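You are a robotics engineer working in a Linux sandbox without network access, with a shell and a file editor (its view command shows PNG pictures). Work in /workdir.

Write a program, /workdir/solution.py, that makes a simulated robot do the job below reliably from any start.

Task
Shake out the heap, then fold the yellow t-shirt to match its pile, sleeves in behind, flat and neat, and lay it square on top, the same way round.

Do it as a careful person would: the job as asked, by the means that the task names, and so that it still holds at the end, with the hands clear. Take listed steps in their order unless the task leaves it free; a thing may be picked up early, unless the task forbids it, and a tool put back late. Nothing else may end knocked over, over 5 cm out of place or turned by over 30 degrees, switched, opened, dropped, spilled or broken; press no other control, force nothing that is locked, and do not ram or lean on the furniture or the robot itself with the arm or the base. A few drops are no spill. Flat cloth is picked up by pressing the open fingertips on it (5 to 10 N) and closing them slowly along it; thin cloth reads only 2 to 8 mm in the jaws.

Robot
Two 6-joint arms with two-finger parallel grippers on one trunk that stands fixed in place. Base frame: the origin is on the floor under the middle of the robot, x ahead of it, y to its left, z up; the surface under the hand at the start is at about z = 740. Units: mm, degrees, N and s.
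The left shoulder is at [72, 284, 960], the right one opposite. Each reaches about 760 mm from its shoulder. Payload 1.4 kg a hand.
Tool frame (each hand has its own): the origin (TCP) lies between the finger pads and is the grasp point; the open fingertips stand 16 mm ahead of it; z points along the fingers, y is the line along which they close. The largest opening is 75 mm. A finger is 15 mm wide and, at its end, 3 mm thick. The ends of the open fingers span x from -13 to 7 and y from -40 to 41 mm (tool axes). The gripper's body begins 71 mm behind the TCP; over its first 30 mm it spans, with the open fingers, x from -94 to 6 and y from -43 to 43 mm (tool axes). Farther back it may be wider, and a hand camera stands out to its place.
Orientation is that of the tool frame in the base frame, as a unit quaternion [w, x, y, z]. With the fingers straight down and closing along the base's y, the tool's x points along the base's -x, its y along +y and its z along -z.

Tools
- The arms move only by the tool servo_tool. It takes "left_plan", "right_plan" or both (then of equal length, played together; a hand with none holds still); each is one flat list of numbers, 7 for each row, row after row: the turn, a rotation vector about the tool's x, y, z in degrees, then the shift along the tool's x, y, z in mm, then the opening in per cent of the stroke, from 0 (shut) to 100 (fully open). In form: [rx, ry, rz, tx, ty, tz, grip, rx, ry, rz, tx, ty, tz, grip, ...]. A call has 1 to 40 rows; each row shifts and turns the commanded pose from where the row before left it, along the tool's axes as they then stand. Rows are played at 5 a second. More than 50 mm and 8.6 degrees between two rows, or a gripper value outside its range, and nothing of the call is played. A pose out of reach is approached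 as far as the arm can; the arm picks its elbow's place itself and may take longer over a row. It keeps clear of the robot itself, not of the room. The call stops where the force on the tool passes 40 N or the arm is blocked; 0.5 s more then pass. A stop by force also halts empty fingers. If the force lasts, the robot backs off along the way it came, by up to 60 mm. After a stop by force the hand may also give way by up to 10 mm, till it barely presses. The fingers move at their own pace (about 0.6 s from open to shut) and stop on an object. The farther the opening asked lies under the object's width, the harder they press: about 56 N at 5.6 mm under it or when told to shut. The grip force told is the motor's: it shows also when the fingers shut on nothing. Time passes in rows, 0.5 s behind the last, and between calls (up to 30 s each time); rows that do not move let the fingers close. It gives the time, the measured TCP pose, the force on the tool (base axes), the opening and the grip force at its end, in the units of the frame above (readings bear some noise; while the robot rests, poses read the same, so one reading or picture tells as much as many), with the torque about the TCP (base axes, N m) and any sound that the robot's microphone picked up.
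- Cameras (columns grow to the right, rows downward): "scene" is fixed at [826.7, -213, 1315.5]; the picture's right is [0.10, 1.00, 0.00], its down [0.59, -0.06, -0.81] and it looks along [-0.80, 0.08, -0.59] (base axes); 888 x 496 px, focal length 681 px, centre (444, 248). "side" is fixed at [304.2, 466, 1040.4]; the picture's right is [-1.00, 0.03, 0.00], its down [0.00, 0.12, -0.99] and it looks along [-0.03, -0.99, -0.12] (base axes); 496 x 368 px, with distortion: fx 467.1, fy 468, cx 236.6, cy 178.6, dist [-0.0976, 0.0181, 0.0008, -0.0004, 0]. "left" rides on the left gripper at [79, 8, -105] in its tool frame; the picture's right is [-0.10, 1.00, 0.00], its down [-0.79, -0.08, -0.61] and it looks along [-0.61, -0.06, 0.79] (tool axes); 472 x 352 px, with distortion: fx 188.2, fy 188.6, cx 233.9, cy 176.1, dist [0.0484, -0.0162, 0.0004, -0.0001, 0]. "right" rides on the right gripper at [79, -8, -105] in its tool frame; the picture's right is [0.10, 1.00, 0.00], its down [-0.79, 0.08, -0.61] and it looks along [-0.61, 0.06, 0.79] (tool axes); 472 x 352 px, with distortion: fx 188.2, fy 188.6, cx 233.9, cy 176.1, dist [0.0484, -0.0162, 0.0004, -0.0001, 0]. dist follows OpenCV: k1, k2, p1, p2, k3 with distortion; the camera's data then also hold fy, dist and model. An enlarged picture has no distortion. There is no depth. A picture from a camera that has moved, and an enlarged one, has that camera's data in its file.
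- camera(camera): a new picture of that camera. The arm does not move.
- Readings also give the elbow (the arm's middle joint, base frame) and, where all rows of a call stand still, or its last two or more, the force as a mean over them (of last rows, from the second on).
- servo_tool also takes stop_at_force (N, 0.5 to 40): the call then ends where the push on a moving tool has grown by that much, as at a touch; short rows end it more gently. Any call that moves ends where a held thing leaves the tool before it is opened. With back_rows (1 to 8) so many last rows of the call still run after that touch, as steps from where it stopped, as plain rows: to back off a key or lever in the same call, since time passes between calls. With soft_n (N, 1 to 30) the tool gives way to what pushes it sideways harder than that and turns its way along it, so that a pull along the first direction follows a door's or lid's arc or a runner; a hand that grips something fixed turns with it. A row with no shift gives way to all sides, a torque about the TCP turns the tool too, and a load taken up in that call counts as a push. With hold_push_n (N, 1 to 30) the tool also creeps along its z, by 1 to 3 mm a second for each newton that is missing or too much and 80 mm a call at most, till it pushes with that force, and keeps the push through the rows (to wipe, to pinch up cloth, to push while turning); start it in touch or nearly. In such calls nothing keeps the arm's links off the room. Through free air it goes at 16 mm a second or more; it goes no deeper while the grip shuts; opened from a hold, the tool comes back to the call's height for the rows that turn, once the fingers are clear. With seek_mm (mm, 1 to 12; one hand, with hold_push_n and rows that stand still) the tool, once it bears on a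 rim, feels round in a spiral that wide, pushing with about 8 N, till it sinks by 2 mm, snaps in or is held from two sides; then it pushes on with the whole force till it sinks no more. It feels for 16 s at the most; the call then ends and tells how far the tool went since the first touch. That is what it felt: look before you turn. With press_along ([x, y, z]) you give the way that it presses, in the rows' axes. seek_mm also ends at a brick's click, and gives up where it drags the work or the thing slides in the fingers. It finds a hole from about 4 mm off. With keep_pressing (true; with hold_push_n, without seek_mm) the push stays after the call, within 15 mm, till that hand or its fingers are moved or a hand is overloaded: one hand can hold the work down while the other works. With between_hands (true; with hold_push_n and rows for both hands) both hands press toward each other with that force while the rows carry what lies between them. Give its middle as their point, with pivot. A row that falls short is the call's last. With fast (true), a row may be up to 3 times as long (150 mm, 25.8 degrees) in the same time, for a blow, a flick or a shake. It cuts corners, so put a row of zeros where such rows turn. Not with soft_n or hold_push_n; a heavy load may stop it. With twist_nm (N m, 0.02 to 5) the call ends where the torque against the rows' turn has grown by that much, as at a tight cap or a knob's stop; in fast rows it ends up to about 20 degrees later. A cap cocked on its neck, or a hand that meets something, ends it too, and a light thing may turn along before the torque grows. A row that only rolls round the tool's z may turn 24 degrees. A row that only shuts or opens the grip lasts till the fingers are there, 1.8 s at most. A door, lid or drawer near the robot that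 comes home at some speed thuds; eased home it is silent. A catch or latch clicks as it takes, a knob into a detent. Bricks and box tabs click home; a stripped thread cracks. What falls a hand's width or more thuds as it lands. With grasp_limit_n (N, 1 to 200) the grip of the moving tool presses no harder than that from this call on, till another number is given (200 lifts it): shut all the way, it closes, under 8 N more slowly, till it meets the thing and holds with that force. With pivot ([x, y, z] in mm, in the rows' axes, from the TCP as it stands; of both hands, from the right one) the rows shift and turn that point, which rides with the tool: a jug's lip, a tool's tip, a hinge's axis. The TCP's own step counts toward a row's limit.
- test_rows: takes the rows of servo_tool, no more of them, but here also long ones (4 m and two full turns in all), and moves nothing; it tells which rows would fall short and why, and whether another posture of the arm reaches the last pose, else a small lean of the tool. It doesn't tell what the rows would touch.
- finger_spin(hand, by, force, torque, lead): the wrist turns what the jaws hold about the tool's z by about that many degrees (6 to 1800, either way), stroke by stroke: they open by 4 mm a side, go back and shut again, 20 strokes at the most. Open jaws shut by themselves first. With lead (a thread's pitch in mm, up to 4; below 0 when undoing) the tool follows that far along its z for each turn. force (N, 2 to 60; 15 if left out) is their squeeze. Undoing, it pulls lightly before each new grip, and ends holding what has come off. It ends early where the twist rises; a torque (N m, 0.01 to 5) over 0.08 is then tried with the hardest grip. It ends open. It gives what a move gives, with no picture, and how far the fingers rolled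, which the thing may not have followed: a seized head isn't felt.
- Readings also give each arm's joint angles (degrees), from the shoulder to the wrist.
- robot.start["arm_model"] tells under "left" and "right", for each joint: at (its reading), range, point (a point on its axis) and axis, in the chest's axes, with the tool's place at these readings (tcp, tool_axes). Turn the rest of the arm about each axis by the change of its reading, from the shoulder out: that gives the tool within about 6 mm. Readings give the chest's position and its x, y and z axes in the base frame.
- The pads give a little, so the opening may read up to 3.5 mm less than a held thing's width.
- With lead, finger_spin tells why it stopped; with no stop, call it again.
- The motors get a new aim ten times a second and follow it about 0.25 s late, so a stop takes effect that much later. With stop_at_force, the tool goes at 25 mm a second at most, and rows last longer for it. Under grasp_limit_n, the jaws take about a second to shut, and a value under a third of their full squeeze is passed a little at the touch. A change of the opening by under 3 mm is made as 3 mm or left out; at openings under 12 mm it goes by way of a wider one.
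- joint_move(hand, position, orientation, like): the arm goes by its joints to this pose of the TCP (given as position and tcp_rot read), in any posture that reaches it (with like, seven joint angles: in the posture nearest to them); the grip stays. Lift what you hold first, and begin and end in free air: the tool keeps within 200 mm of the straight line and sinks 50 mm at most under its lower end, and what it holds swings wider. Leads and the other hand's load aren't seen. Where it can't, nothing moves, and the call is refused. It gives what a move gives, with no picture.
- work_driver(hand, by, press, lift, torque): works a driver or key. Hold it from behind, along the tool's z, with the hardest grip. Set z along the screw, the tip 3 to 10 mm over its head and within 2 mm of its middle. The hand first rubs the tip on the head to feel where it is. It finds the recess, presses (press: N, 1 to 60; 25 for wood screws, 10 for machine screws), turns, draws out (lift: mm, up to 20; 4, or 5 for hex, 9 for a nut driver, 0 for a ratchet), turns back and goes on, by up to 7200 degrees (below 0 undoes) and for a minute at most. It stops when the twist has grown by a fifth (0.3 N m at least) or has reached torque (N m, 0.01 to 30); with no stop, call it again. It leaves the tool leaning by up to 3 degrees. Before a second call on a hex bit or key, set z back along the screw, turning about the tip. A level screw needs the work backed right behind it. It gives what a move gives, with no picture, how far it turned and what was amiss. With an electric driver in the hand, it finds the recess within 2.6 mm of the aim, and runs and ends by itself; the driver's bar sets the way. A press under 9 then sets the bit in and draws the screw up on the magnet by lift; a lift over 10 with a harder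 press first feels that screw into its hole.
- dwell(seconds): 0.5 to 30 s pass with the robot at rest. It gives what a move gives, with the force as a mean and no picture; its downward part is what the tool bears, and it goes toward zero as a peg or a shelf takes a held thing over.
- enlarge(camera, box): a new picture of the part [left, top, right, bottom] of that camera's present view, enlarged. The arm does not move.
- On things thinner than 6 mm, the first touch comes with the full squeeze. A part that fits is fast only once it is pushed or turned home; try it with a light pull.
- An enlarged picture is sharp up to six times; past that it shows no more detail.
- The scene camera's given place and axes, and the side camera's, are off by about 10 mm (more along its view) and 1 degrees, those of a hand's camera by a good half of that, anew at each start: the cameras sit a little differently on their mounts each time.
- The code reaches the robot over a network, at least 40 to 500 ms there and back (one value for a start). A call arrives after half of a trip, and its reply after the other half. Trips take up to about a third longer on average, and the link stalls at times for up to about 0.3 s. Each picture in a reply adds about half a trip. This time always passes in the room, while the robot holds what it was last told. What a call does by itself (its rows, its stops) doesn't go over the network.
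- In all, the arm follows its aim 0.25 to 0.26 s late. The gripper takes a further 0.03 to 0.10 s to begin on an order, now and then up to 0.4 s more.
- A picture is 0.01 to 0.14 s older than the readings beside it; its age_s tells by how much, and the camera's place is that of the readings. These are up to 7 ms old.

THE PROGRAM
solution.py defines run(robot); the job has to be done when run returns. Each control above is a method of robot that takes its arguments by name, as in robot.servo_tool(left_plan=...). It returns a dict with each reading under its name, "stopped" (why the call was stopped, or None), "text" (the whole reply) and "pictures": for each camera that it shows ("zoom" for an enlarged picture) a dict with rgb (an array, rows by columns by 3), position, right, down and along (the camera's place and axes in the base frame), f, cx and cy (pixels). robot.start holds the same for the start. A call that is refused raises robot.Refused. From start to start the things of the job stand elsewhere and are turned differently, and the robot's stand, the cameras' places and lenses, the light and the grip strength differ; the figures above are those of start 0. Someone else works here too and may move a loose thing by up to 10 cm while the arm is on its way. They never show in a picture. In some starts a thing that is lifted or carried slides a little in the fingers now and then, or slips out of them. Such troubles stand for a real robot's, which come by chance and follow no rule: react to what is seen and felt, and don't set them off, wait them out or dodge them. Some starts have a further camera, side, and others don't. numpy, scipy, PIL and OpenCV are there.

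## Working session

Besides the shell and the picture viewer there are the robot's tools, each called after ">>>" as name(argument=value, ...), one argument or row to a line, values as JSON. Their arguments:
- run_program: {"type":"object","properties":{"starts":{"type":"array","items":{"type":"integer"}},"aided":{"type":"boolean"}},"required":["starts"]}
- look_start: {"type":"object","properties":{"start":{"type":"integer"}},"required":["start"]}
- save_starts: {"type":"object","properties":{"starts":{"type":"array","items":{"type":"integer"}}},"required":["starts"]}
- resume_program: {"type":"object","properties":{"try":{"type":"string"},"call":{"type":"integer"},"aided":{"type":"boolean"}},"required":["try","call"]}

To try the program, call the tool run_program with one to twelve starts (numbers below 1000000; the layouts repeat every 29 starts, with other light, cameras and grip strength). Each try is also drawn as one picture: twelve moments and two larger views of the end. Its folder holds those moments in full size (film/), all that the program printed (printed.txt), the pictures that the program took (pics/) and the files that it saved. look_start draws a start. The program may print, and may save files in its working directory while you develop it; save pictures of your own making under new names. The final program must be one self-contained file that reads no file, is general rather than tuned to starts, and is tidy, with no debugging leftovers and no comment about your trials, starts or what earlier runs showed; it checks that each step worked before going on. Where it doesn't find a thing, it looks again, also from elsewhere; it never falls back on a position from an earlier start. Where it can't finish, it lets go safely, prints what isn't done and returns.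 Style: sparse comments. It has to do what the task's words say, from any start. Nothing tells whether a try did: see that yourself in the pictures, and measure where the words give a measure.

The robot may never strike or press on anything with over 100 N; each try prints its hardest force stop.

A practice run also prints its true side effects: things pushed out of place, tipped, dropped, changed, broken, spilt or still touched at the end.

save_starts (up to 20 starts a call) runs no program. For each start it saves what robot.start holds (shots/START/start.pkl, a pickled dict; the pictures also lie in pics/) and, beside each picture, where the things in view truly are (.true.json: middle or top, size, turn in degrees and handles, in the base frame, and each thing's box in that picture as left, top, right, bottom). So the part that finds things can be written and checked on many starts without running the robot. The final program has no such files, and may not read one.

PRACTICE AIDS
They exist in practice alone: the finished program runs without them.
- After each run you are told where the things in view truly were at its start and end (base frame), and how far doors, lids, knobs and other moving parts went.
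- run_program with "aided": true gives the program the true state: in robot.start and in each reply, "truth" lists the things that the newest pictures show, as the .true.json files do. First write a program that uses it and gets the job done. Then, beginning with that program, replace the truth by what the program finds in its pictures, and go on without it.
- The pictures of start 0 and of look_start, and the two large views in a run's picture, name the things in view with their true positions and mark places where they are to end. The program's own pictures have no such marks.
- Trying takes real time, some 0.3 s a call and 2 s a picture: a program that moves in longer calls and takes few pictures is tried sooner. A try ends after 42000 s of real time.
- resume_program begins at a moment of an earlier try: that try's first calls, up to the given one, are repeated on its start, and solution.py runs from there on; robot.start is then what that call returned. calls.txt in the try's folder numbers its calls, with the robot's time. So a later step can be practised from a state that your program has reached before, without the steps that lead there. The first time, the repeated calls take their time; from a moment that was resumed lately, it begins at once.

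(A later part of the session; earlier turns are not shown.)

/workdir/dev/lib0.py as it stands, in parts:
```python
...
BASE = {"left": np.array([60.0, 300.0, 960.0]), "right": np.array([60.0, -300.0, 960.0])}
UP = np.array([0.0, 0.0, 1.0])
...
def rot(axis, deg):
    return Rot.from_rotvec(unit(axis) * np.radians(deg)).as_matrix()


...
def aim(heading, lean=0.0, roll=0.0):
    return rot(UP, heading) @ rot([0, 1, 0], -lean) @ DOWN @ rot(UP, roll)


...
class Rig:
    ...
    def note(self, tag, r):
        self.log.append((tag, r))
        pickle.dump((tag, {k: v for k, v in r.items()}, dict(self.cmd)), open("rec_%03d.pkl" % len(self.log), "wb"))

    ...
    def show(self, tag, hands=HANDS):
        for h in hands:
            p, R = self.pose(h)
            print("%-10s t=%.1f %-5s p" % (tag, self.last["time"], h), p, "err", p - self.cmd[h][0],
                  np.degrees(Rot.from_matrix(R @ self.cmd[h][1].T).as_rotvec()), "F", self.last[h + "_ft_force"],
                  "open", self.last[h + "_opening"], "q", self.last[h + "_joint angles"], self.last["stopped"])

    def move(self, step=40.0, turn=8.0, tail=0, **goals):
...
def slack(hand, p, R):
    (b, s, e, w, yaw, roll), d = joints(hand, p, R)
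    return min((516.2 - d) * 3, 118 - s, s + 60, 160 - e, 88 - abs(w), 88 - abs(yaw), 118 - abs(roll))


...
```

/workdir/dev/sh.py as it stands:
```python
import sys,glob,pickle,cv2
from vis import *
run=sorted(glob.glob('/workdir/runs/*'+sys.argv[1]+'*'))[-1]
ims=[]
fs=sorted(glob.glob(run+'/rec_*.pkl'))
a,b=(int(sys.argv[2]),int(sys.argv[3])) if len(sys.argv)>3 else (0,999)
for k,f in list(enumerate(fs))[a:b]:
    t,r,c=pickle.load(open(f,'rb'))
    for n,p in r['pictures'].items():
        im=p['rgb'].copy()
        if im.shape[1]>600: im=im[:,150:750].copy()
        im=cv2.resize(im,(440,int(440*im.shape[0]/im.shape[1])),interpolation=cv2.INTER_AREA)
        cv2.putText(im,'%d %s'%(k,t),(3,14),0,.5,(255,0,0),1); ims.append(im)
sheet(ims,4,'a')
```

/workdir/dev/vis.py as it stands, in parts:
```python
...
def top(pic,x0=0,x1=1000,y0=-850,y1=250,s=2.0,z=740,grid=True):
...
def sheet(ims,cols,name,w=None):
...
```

>>> run_program(
  starts=[0,1,2,3,4,5,6,7,8,9],
  aided=true,
)

```text
start 0: the program ran to its end; ended at 16 s after 16 calls; force stops 0; side effects: none; picture: runs/007_start0/film.png
truly, at the start (base frame, mm): yellow t-shirt middle [401.0, -243.0, 773.0], its own corners (two of the hem, then the upper outer ends) [[326.0, -189.0, 750.0], [365.0, -263.0, 741.0], [410.0, -346.0, 745.0], [432.0, -153.0, 741.0]], the middle of its top edge [488.0, -274.0, 745.0], 21% lying open; steel pot middle [198.0, -467.0, 768.0], turned 135.0 degrees; brass sieve middle [136.0, -508.0, 764.0], turned 135.0 degrees; splash ring middle [98.0, -567.0, 747.0], turned 135.0 degrees; washer lid middle [19.0, -589.0, 750.0], turned 135.0 degrees; wooden caddy middle [251.0, -675.0, 756.0], turned -135.0 degrees
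truly, at the end (base frame, mm): yellow t-shirt middle [401.0, -243.0, 773.0], its own corners (two of the hem, then the upper outer ends) [[326.0, -189.0, 750.0], [365.0, -263.0, 741.0], [410.0, -346.0, 745.0], [432.0, -153.0, 741.0]], the middle of its top edge [488.0, -274.0, 745.0], 21% lying open; steel pot middle [198.0, -467.0, 768.0], turned 135.0 degrees; brass sieve middle [136.0, -508.0, 764.0], turned 135.0 degrees; folded yellow t-shirt middle [786.0, -120.0, 770.0], turned -136.0 degrees; folded yellow t-shirt middle [785.0, -112.0, 750.0], turned -138.0 degrees
real 13.473301649093628 1798905478.8271677
[([786.0, -120.0, 770.0], -136.0), ([785.0, -112.0, 750.0], -138.0)]

start 1: the program ran to its end; ended at 19 s after 16 calls; force stops 0; side effects: none; picture: runs/007_start1/film.png
truly, at the start (base frame, mm): yellow t-shirt middle [434.0, -209.0, 773.0], its own corners (two of the hem, then the upper outer ends) [[509.0, -264.0, 750.0], [469.0, -190.0, 741.0], [424.0, -107.0, 745.0], [402.0, -300.0, 741.0]], the middle of its top edge [346.0, -178.0, 745.0], 21% lying open; steel pot middle [233.0, -431.0, 768.0], turned 135.0 degrees; brass sieve middle [171.0, -472.0, 764.0], turned 135.0 degrees; splash ring middle [133.0, -532.0, 747.0], turned 135.0 degrees; wooden caddy middle [286.0, -640.0, 756.0], turned -135.0 degrees; washer lid middle [54.0, -554.0, 750.0], turned 135.0 degrees
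truly, at the end (base frame, mm): yellow t-shirt middle [434.0, -209.0, 773.0], its own corners (two of the hem, then the upper outer ends) [[509.0, -264.0, 750.0], [469.0, -190.0, 741.0], [424.0, -107.0, 745.0], [402.0, -300.0, 741.0]], the middle of its top edge [346.0, -178.0, 745.0], 21% lying open; steel pot middle [233.0, -431.0, 768.0], turned 135.0 degrees; splash ring middle [133.0, -532.0, 747.0], turned 135.0 degrees; wooden caddy middle [286.0, -640.0, 756.0], turned -135.0 degrees; folded yellow t-shirt middle [780.0, -96.0, 770.0], turned -141.0 degrees; folded yellow t-shirt middle [779.0, -88.0, 750.0], turned -143.0 degrees
real 14.118886709213257 1798905501.4181345
[([780.0, -96.0, 770.0], -141.0), ([779.0, -88.0, 750.0], -143.0)]

start 2: the program ran to its end; ended at 17 s after 16 calls; force stops 0; side effects: none; picture: runs/007_start2/film.png
truly, at the start (base frame, mm): yellow t-shirt middle [398.0, -315.0, 773.0], its own corners (two of the hem, then the upper outer ends) [[473.0, -370.0, 750.0], [434.0, -296.0, 741.0], [389.0, -213.0, 745.0], [367.0, -406.0, 741.0]], the middle of its top edge [311.0, -285.0, 745.0], 21% lying open; steel pot middle [198.0, -537.0, 768.0], turned 135.0 degrees; brass sieve middle [136.0, -578.0, 764.0], turned 135.0 degrees; splash ring middle [98.0, -638.0, 747.0], turned 135.0 degrees; wooden caddy middle [251.0, -746.0, 756.0], turned -135.0 degrees; washer lid middle [19.0, -660.0, 750.0], turned 135.0 degrees
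truly, at the end (base frame, mm): yellow t-shirt middle [398.0, -315.0, 773.0], its own corners (two of the hem, then the upper outer ends) [[473.0, -370.0, 750.0], [434.0, -296.0, 741.0], [389.0, -213.0, 745.0], [367.0, -406.0, 741.0]], the middle of its top edge [311.0, -285.0, 745.0], 21% lying open; steel pot middle [198.0, -537.0, 768.0], turned 135.0 degrees; folded yellow t-shirt middle [705.0, -173.0, 770.0], turned -140.0 degrees; folded yellow t-shirt middle [704.0, -165.0, 750.0], turned -143.0 degrees; brass sieve middle [136.0, -578.0, 764.0], turned 135.0 degrees
real 13.294400215148926 1798905495.3266428
[([705.0, -173.0, 770.0], -140.0), ([704.0, -165.0, 750.0], -143.0)]

start 3: the program ran to its end; ended at 15 s after 16 calls; force stops 0; side effects: none; picture: runs/007_start3/film.png
truly, at the start (base frame, mm): yellow t-shirt middle [398.0, -245.0, 773.0], its own corners (two of the hem, then the upper outer ends) [[473.0, -299.0, 750.0], [434.0, -225.0, 741.0], [389.0, -142.0, 745.0], [367.0, -335.0, 741.0]], the middle of its top edge [311.0, -214.0, 745.0], 21% lying open; steel pot middle [198.0, -467.0, 768.0], turned 135.0 degrees; door middle [475.0, 546.0, 999.0], turned to 0.0 degrees (shut 0.0, open 100.0); brass sieve middle [136.0, -508.0, 764.0], turned 135.0 degrees; door lever middle [679.0, 342.0, 1021.0], turned to -0.0 degrees (shut 0.0, open 40.0); splash ring middle [98.0, -567.0, 747.0], turned 135.0 degrees; washer lid middle [19.0, -589.0, 750.0], turned 135.0 degrees; wooden caddy middle [251.0, -675.0, 756.0], turned -135.0 degrees
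truly, at the end (base frame, mm): yellow t-shirt middle [398.0, -245.0, 773.0], its own corners (two of the hem, then the upper outer ends) [[473.0, -299.0, 750.0], [434.0, -225.0, 741.0], [389.0, -142.0, 745.0], [367.0, -335.0, 741.0]], the middle of its top edge [311.0, -214.0, 745.0], 21% lying open; steel pot middle [198.0, -467.0, 768.0], turned 135.0 degrees; folded yellow t-shirt middle [746.0, -26.0, 770.0], turned -132.0 degrees; brass sieve middle [136.0, -508.0, 764.0], turned 135.0 degrees; folded yellow t-shirt middle [744.0, -19.0, 750.0], turned -134.0 degrees; door lever middle [679.0, 342.0, 1021.0], turned to -0.0 degrees (shut 0.0, open 40.0)
truly, parts that move: door turns from 0 (shut) to 100 (open) degrees: 0 at the start, 0 to 0 on the way, 0 at the end; door lever turns from 0 (shut) to 40 (open) degrees: -0 at the start, -0 to -0 on the way, -0 at the end
real 11.834517002105713 1798905498.8347423
[([746.0, -26.0, 770.0], -132.0), ([744.0, -19.0, 750.0], -134.0)]

start 4: the program ran to its end; ended at 18 s after 16 calls; force stops 0; side effects: none; picture: runs/007_start4/film.png
truly, at the start (base frame, mm): yellow t-shirt middle [398.0, -245.0, 773.0], its own corners (two of the hem, then the upper outer ends) [[473.0, -299.0, 750.0], [434.0, -225.0, 741.0], [389.0, -142.0, 745.0], [367.0, -335.0, 741.0]], the middle of its top edge [311.0, -214.0, 745.0], 21% lying open; steel pot middle [198.0, -467.0, 768.0], turned 135.0 degrees; brass sieve middle [136.0, -508.0, 764.0], turned 135.0 degrees; splash ring middle [98.0, -567.0, 747.0], turned 135.0 degrees; washer lid middle [19.0, -589.0, 750.0], turned 135.0 degrees; wooden caddy middle [251.0, -675.0, 756.0], turned -135.0 degrees
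truly, at the end (base frame, mm): yellow t-shirt middle [398.0, -245.0, 773.0], its own corners (two of the hem, then the upper outer ends) [[473.0, -299.0, 750.0], [434.0, -225.0, 741.0], [389.0, -142.0, 745.0], [367.0, -335.0, 741.0]], the middle of its top edge [311.0, -214.0, 745.0], 21% lying open; steel pot middle [198.0, -467.0, 768.0], turned 135.0 degrees; folded yellow t-shirt middle [756.0, -78.0, 770.0], turned -102.0 degrees; brass sieve middle [136.0, -508.0, 764.0], turned 135.0 degrees; folded yellow t-shirt middle [748.0, -73.0, 750.0], turned -105.0 degrees; door lever middle [679.0, 342.0, 1021.0], turned to -0.0 degrees (shut 0.0, open 40.0)
truly, parts that move: door lever turns from 0 (shut) to 40 (open) degrees: -0 at the start, -0 to -0 on the way, -0 at the end
real 14.366253137588501 1798905479.769934
[([756.0, -78.0, 770.0], -102.0), ([748.0, -73.0, 750.0], -105.0)]

start 5: the program ran to its end; ended at 17 s after 16 calls; force stops 0; side effects: none; picture: runs/007_start5/film.png
truly, at the start (base frame, mm): yellow t-shirt middle [434.0, -351.0, 773.0], its own corners (two of the hem, then the upper outer ends) [[509.0, -405.0, 750.0], [469.0, -331.0, 741.0], [424.0, -248.0, 745.0], [402.0, -441.0, 741.0]], the middle of its top edge [346.0, -320.0, 745.0], 21% lying open; door middle [511.0, 440.0, 999.0], turned to 0.0 degrees (shut 0.0, open 100.0); steel pot middle [233.0, -573.0, 768.0], turned 135.0 degrees; brass sieve middle [171.0, -614.0, 764.0], turned 135.0 degrees; splash ring middle [133.0, -673.0, 747.0], turned 135.0 degrees; door lever middle [715.0, 236.0, 1021.0], turned to -0.0 degrees (shut 0.0, open 40.0); washer lid middle [54.0, -695.0, 750.0], turned 135.0 degrees
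truly, at the end (base frame, mm): yellow t-shirt middle [434.0, -351.0, 773.0], its own corners (two of the hem, then the upper outer ends) [[509.0, -405.0, 750.0], [469.0, -331.0, 741.0], [424.0, -248.0, 745.0], [402.0, -441.0, 741.0]], the middle of its top edge [346.0, -320.0, 745.0], 21% lying open; steel pot middle [233.0, -573.0, 768.0], turned 135.0 degrees; door lever middle [715.0, 236.0, 1021.0], turned to -0.0 degrees (shut 0.0, open 40.0); folded yellow t-shirt middle [749.0, -105.0, 770.0], turned -134.0 degrees; folded yellow t-shirt middle [749.0, -98.0, 750.0], turned -136.0 degrees; brass sieve middle [171.0, -614.0, 764.0], turned 135.0 degrees
truly, parts that move: door turns from 0 (shut) to 100 (open) degrees: 0 at the start, 0 to 0 on the way, 0 at the end; door lever turns from 0 (shut) to 40 (open) degrees: -0 at the start, -0 to -0 on the way, -0 at the end
real 14.234464406967163 1798905479.034101
[([749.0, -105.0, 770.0], -134.0), ([749.0, -98.0, 750.0], -136.0)]

start 6: the program ran to its end; ended at 20 s after 16 calls; force stops 0; side effects: none; picture: runs/007_start6/film.png
truly, at the start (base frame, mm): yellow t-shirt middle [436.0, -279.0, 773.0], its own corners (two of the hem, then the upper outer ends) [[361.0, -224.0, 750.0], [400.0, -298.0, 741.0], [445.0, -381.0, 745.0], [468.0, -188.0, 741.0]], the middle of its top edge [524.0, -309.0, 745.0], 21% lying open; steel pot middle [233.0, -502.0, 768.0], turned 135.0 degrees; brass sieve middle [171.0, -543.0, 764.0], turned 135.0 degrees; splash ring middle [133.0, -602.0, 747.0], turned 135.0 degrees
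truly, at the end (base frame, mm): yellow t-shirt middle [436.0, -279.0, 773.0], its own corners (two of the hem, then the upper outer ends) [[361.0, -224.0, 750.0], [400.0, -298.0, 741.0], [445.0, -381.0, 745.0], [468.0, -188.0, 741.0]], the middle of its top edge [524.0, -309.0, 745.0], 21% lying open; steel pot middle [233.0, -502.0, 768.0], turned 135.0 degrees; brass sieve middle [171.0, -543.0, 764.0], turned 135.0 degrees; folded yellow t-shirt middle [765.0, -179.0, 770.0], turned -149.0 degrees; door lever middle [715.0, 306.0, 1021.0], turned to -0.0 degrees (shut 0.0, open 40.0); folded yellow t-shirt middle [764.0, -169.0, 750.0], turned -152.0 degrees
truly, parts that move: door lever turns from 0 (shut) to 40 (open) degrees: -0 at the start, -0 to -0 on the way, -0 at the end
real 16.049023628234863 1798905477.8934445
[([765.0, -179.0, 770.0], -149.0), ([764.0, -169.0, 750.0], -152.0)]

start 7: the program ran to its end; ended at 14 s after 16 calls; force stops 0; side effects: none; picture: runs/007_start7/film.png
truly, at the start (base frame, mm): yellow t-shirt middle [401.0, -243.0, 773.0], its own corners (two of the hem, then the upper outer ends) [[326.0, -189.0, 750.0], [365.0, -263.0, 741.0], [410.0, -346.0, 745.0], [432.0, -153.0, 741.0]], the middle of its top edge [488.0, -274.0, 745.0], 21% lying open; steel pot middle [198.0, -467.0, 768.0], turned 135.0 degrees; brass sieve middle [136.0, -508.0, 764.0], turned 135.0 degrees; splash ring middle [98.0, -567.0, 747.0], turned 135.0 degrees; washer lid middle [19.0, -589.0, 750.0], turned 135.0 degrees
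truly, at the end (base frame, mm): yellow t-shirt middle [401.0, -243.0, 773.0], its own corners (two of the hem, then the upper outer ends) [[326.0, -189.0, 750.0], [365.0, -263.0, 741.0], [410.0, -346.0, 745.0], [432.0, -153.0, 741.0]], the middle of its top edge [488.0, -274.0, 745.0], 21% lying open; steel pot middle [198.0, -467.0, 768.0], turned 135.0 degrees; brass sieve middle [136.0, -508.0, 764.0], turned 135.0 degrees; folded yellow t-shirt middle [784.0, -112.0, 770.0], turned -161.0 degrees; folded yellow t-shirt middle [783.0, -102.0, 750.0], turned -164.0 degrees; door lever middle [679.0, 342.0, 1021.0], turned to -0.0 degrees (shut 0.0, open 40.0)
truly, parts that move: door lever turns from 0 (shut) to 40 (open) degrees: -0 at the start, -0 to -0 on the way, -0 at the end
real 11.261260747909546 1798905498.7747252
[([784.0, -112.0, 770.0], -161.0), ([783.0, -102.0, 750.0], -164.0)]

start 8: the program ran to its end; ended at 18 s after 16 calls; force stops 0; side effects: none; picture: runs/007_start8/film.png
truly, at the start (base frame, mm): yellow t-shirt middle [434.0, -209.0, 773.0], its own corners (two of the hem, then the upper outer ends) [[509.0, -264.0, 750.0], [469.0, -190.0, 741.0], [424.0, -107.0, 745.0], [402.0, -300.0, 741.0]], the middle of its top edge [346.0, -178.0, 745.0], 21% lying open; steel pot middle [233.0, -431.0, 768.0], turned 135.0 degrees; brass sieve middle [171.0, -472.0, 764.0], turned 135.0 degrees; splash ring middle [133.0, -532.0, 747.0], turned 135.0 degrees
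truly, at the end (base frame, mm): yellow t-shirt middle [434.0, -209.0, 773.0], its own corners (two of the hem, then the upper outer ends) [[509.0, -264.0, 750.0], [469.0, -190.0, 741.0], [424.0, -107.0, 745.0], [402.0, -300.0, 741.0]], the middle of its top edge [346.0, -178.0, 745.0], 21% lying open; steel pot middle [233.0, -431.0, 768.0], turned 135.0 degrees; folded yellow t-shirt middle [735.0, -16.0, 770.0], turned -123.0 degrees; folded yellow t-shirt middle [734.0, -6.0, 750.0], turned -126.0 degrees; wooden caddy middle [286.0, -640.0, 756.0], turned -135.0 degrees
real 15.030434131622314 1798905480.283604
[([735.0, -16.0, 770.0], -123.0), ([734.0, -6.0, 750.0], -126.0)]

start 9: the program ran to its end; ended at 20 s after 16 calls; force stops 0; side effects: none; picture: runs/007_start9/film.png
truly, at the start (base frame, mm): yellow t-shirt middle [401.0, -243.0, 773.0], its own corners (two of the hem, then the upper outer ends) [[326.0, -189.0, 750.0], [365.0, -263.0, 741.0], [410.0, -346.0, 745.0], [432.0, -153.0, 741.0]], the middle of its top edge [488.0, -274.0, 745.0], 21% lying open; steel pot middle [198.0, -467.0, 768.0], turned 135.0 degrees; brass sieve middle [136.0, -508.0, 764.0], turned 135.0 degrees; splash ring middle [98.0, -567.0, 747.0], turned 135.0 degrees; washer lid middle [19.0, -589.0, 750.0], turned 135.0 degrees
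truly, at the end (base frame, mm): yellow t-shirt middle [401.0, -243.0, 773.0], its own corners (two of the hem, then the upper outer ends) [[326.0, -189.0, 750.0], [365.0, -263.0, 741.0], [410.0, -346.0, 745.0], [432.0, -153.0, 741.0]], the middle of its top edge [488.0, -274.0, 745.0], 21% lying open; steel pot middle [198.0, -467.0, 768.0], turned 135.0 degrees; folded yellow t-shirt middle [788.0, -116.0, 770.0], turned -164.0 degrees; folded yellow t-shirt middle [788.0, -104.0, 750.0], turned -166.0 degrees; door lever middle [679.0, 342.0, 1021.0], turned to -0.0 degrees (shut 0.0, open 40.0)
truly, parts that move: door lever turns from 0 (shut) to 40 (open) degrees: -0 at the start, -0 to -0 on the way, -0 at the end
real 15.747859716415405 1798905481.1303535
[([788.0, -116.0, 770.0], -164.0), ([788.0, -104.0, 750.0], -166.0)]
```

```bash
cd /workdir/runs; ls
```

```text
002_start1
004_start0
005_start0
006_start0
007_start0
007_start1
007_start2
007_start3
007_start4
007_start5
007_start6
007_start7
007_start8
007_start9
```

```bash
cd /workdir/dev; python3 sh.py 007_start5; python3 -c "
from vis import *
import glob
ims=[]
for f in sorted(glob.glob('../runs/007_start5/rec_*.pkl')):
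    t,r,c=pickle.load(open(f,'rb'))
    ims.append(top(list(r['pictures'].values())[0],s=2.5))
sheet(ims,4,'b')
a=cv2.imread('../v/a.jpg');b=cv2.imread('../v/b.jpg')
cv2.imwrite('../v/a.jpg',np.vstack([a,b[:,:a.shape[1]]]))
"
```

```text
(no output)
```

View /workdir/v/a.jpg

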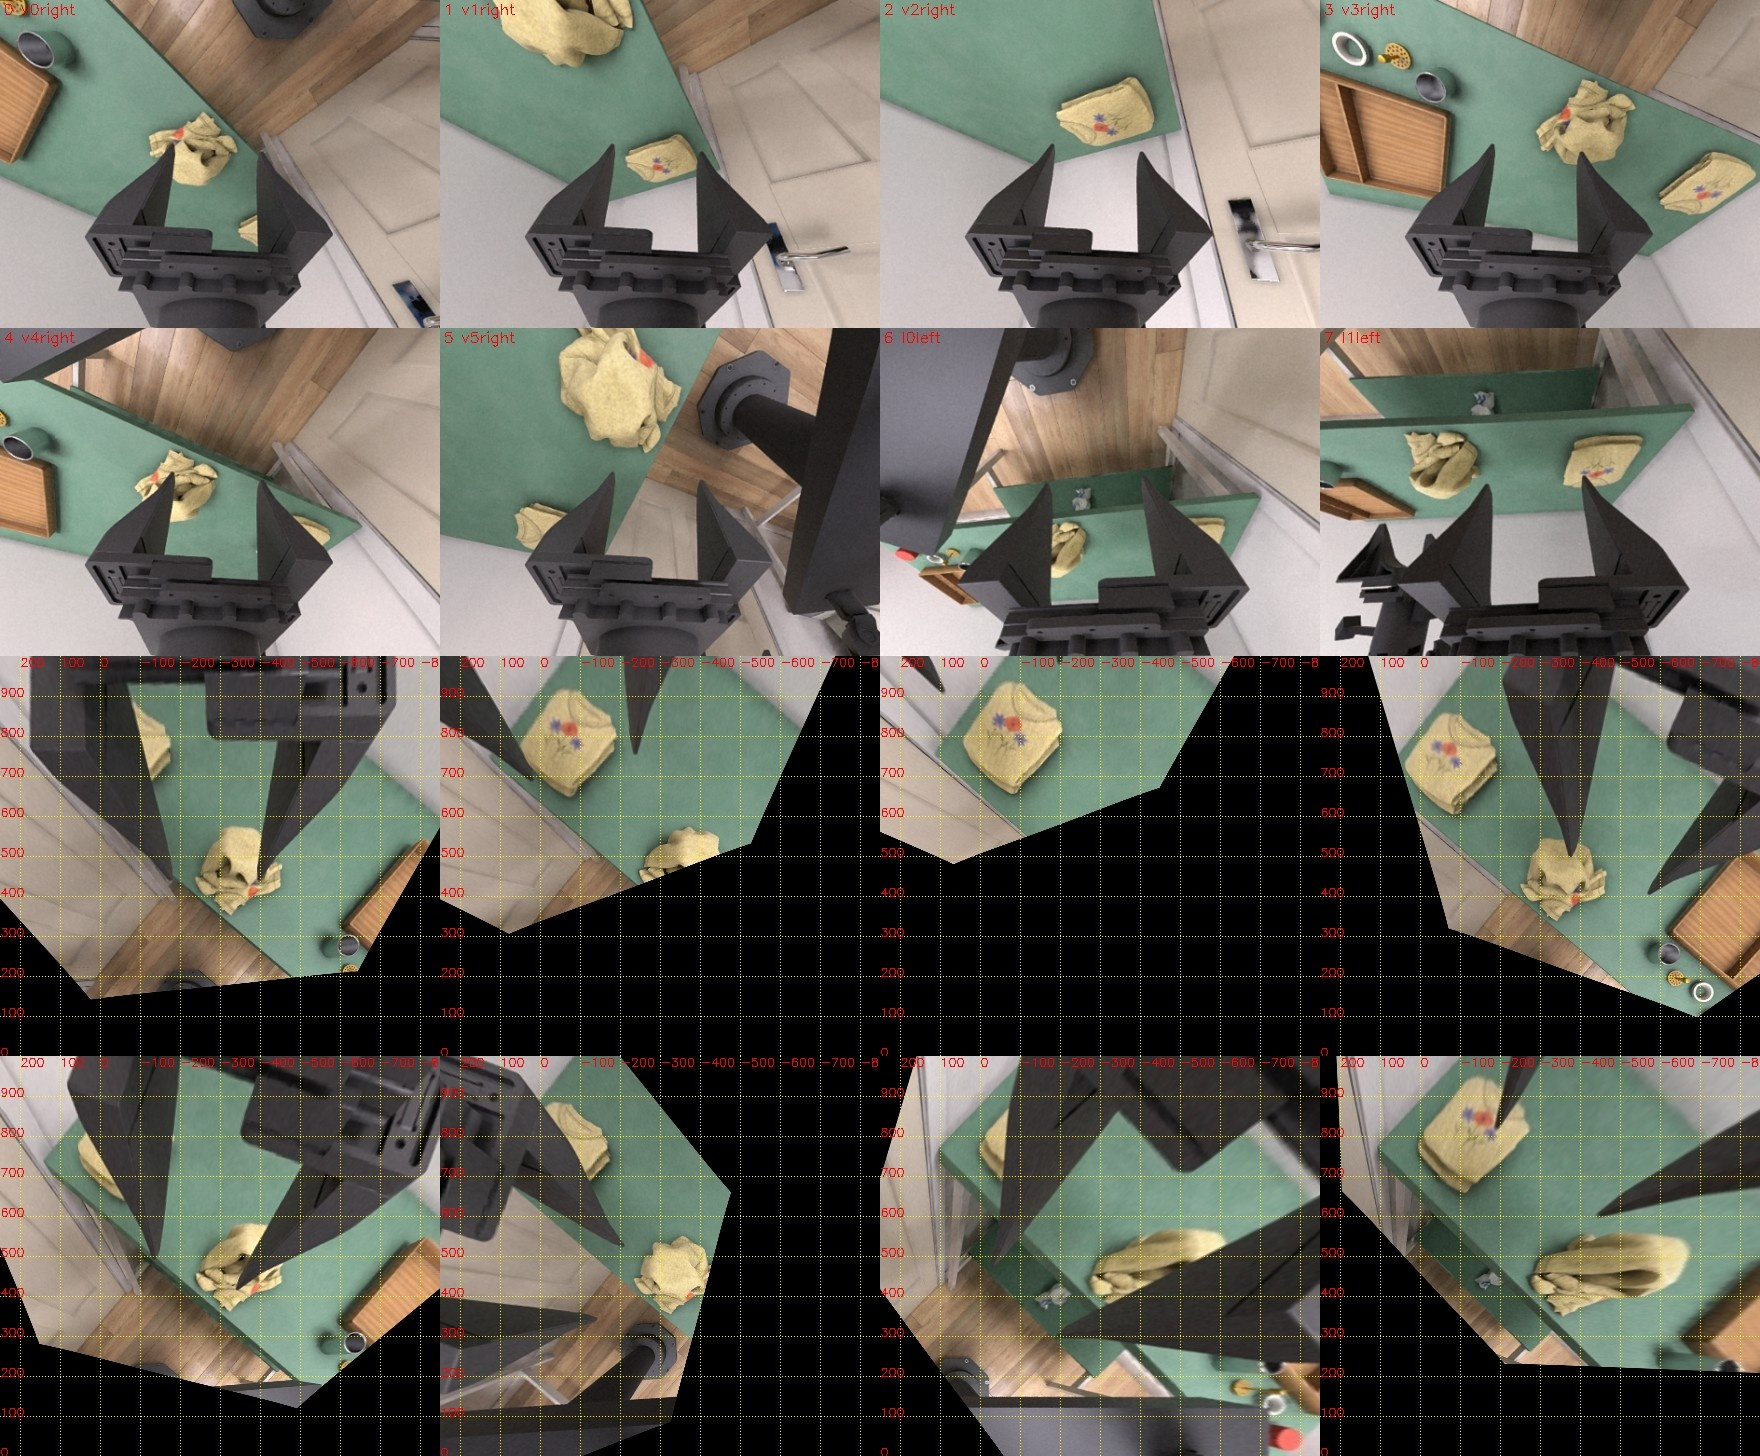

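```bash
cd /workdir/dev; 
cat > e4.py <<'EOF'

def poses(hand, n, rng):
    out = []
    while len(out) < n:
        if hand == "right":
            head, r, z = rng.uniform(-45, 25), rng.uniform(250, 620), rng.uniform(880, 1060)
        else:
            head, r, z = rng.uniform(-62, -35), rng.uniform(350, 620), rng.uniform(900, 1060)
        p = BASE[hand] + [r * np.cos(np.radians(head)), r * np.sin(np.radians(head)), z - 960]
        R = aim(head, rng.uniform(-20, 35)) @ rot([1, 0, 0], rng.uniform(-20, 20)) @ rot(UP, rng.uniform(-90, 90))
        if slack(hand, p, R) > 6 and (p[0] - p[1]) / 1.414 < 760 and (z > 930 or np.hypot(p[0] - 410, p[1] + 280) > 200):
            out.append((p, R))
    return out

def run(robot):
    import time
    g = Rig(robot)
    rng = np.random.default_rng(1)
    t0 = time.time()
    def pic(tag, *cams):
        for c in cams:
            g.note(tag + c, robot.camera(camera=c))
    def go(hand, p, R, grip=100):
        mid = (p + g.cmd[hand][0]) / 2
        mid[2] = max(mid[2], 940)
        r = robot.joint_move(hand=hand, position=[float(v) for v in p], orientation=[float(v) for v in np.roll(Rot.from_matrix(R).as_quat(), 1)])
        g.last = r
        g.cmd[hand] = (p, R)
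    go("left", np.array([300, 200, 1000.0]), aim(-20))
    ps = poses("right", 26, rng)
    for k, (p, R) in enumerate(ps + ps[:6][::-1]):
        try:
            go("right", p, R)
        except robot.Refused as e:
            print(k, e)
            continue
        g.show("r%d" % k, ["right"])
        pic("r%d" % k, "right")
    p, R = np.array([300, -400, 1000.0]), aim(-25)
    go("right", p, R)
    for grip in (100, 50, 0):
        g.move(right=[(p, R, grip)])
        pic("g%d" % grip, "right")
    for k, (p, R) in enumerate(poses("left", 10, rng)):
        try:
            go("left", p, R)
        except robot.Refused as e:
            print(k, e)
            continue
        pic("l%d" % k, "left")
    print("real", time.time() - t0, time.time())
    print([(t["centre"], t["yaw"]) for _, r in g.log for t in r["truth"] if "folded" in t["name"]][:2])
EOF
cat lib0.py e4.py > ../solution.py
```

```text
(no output)
```

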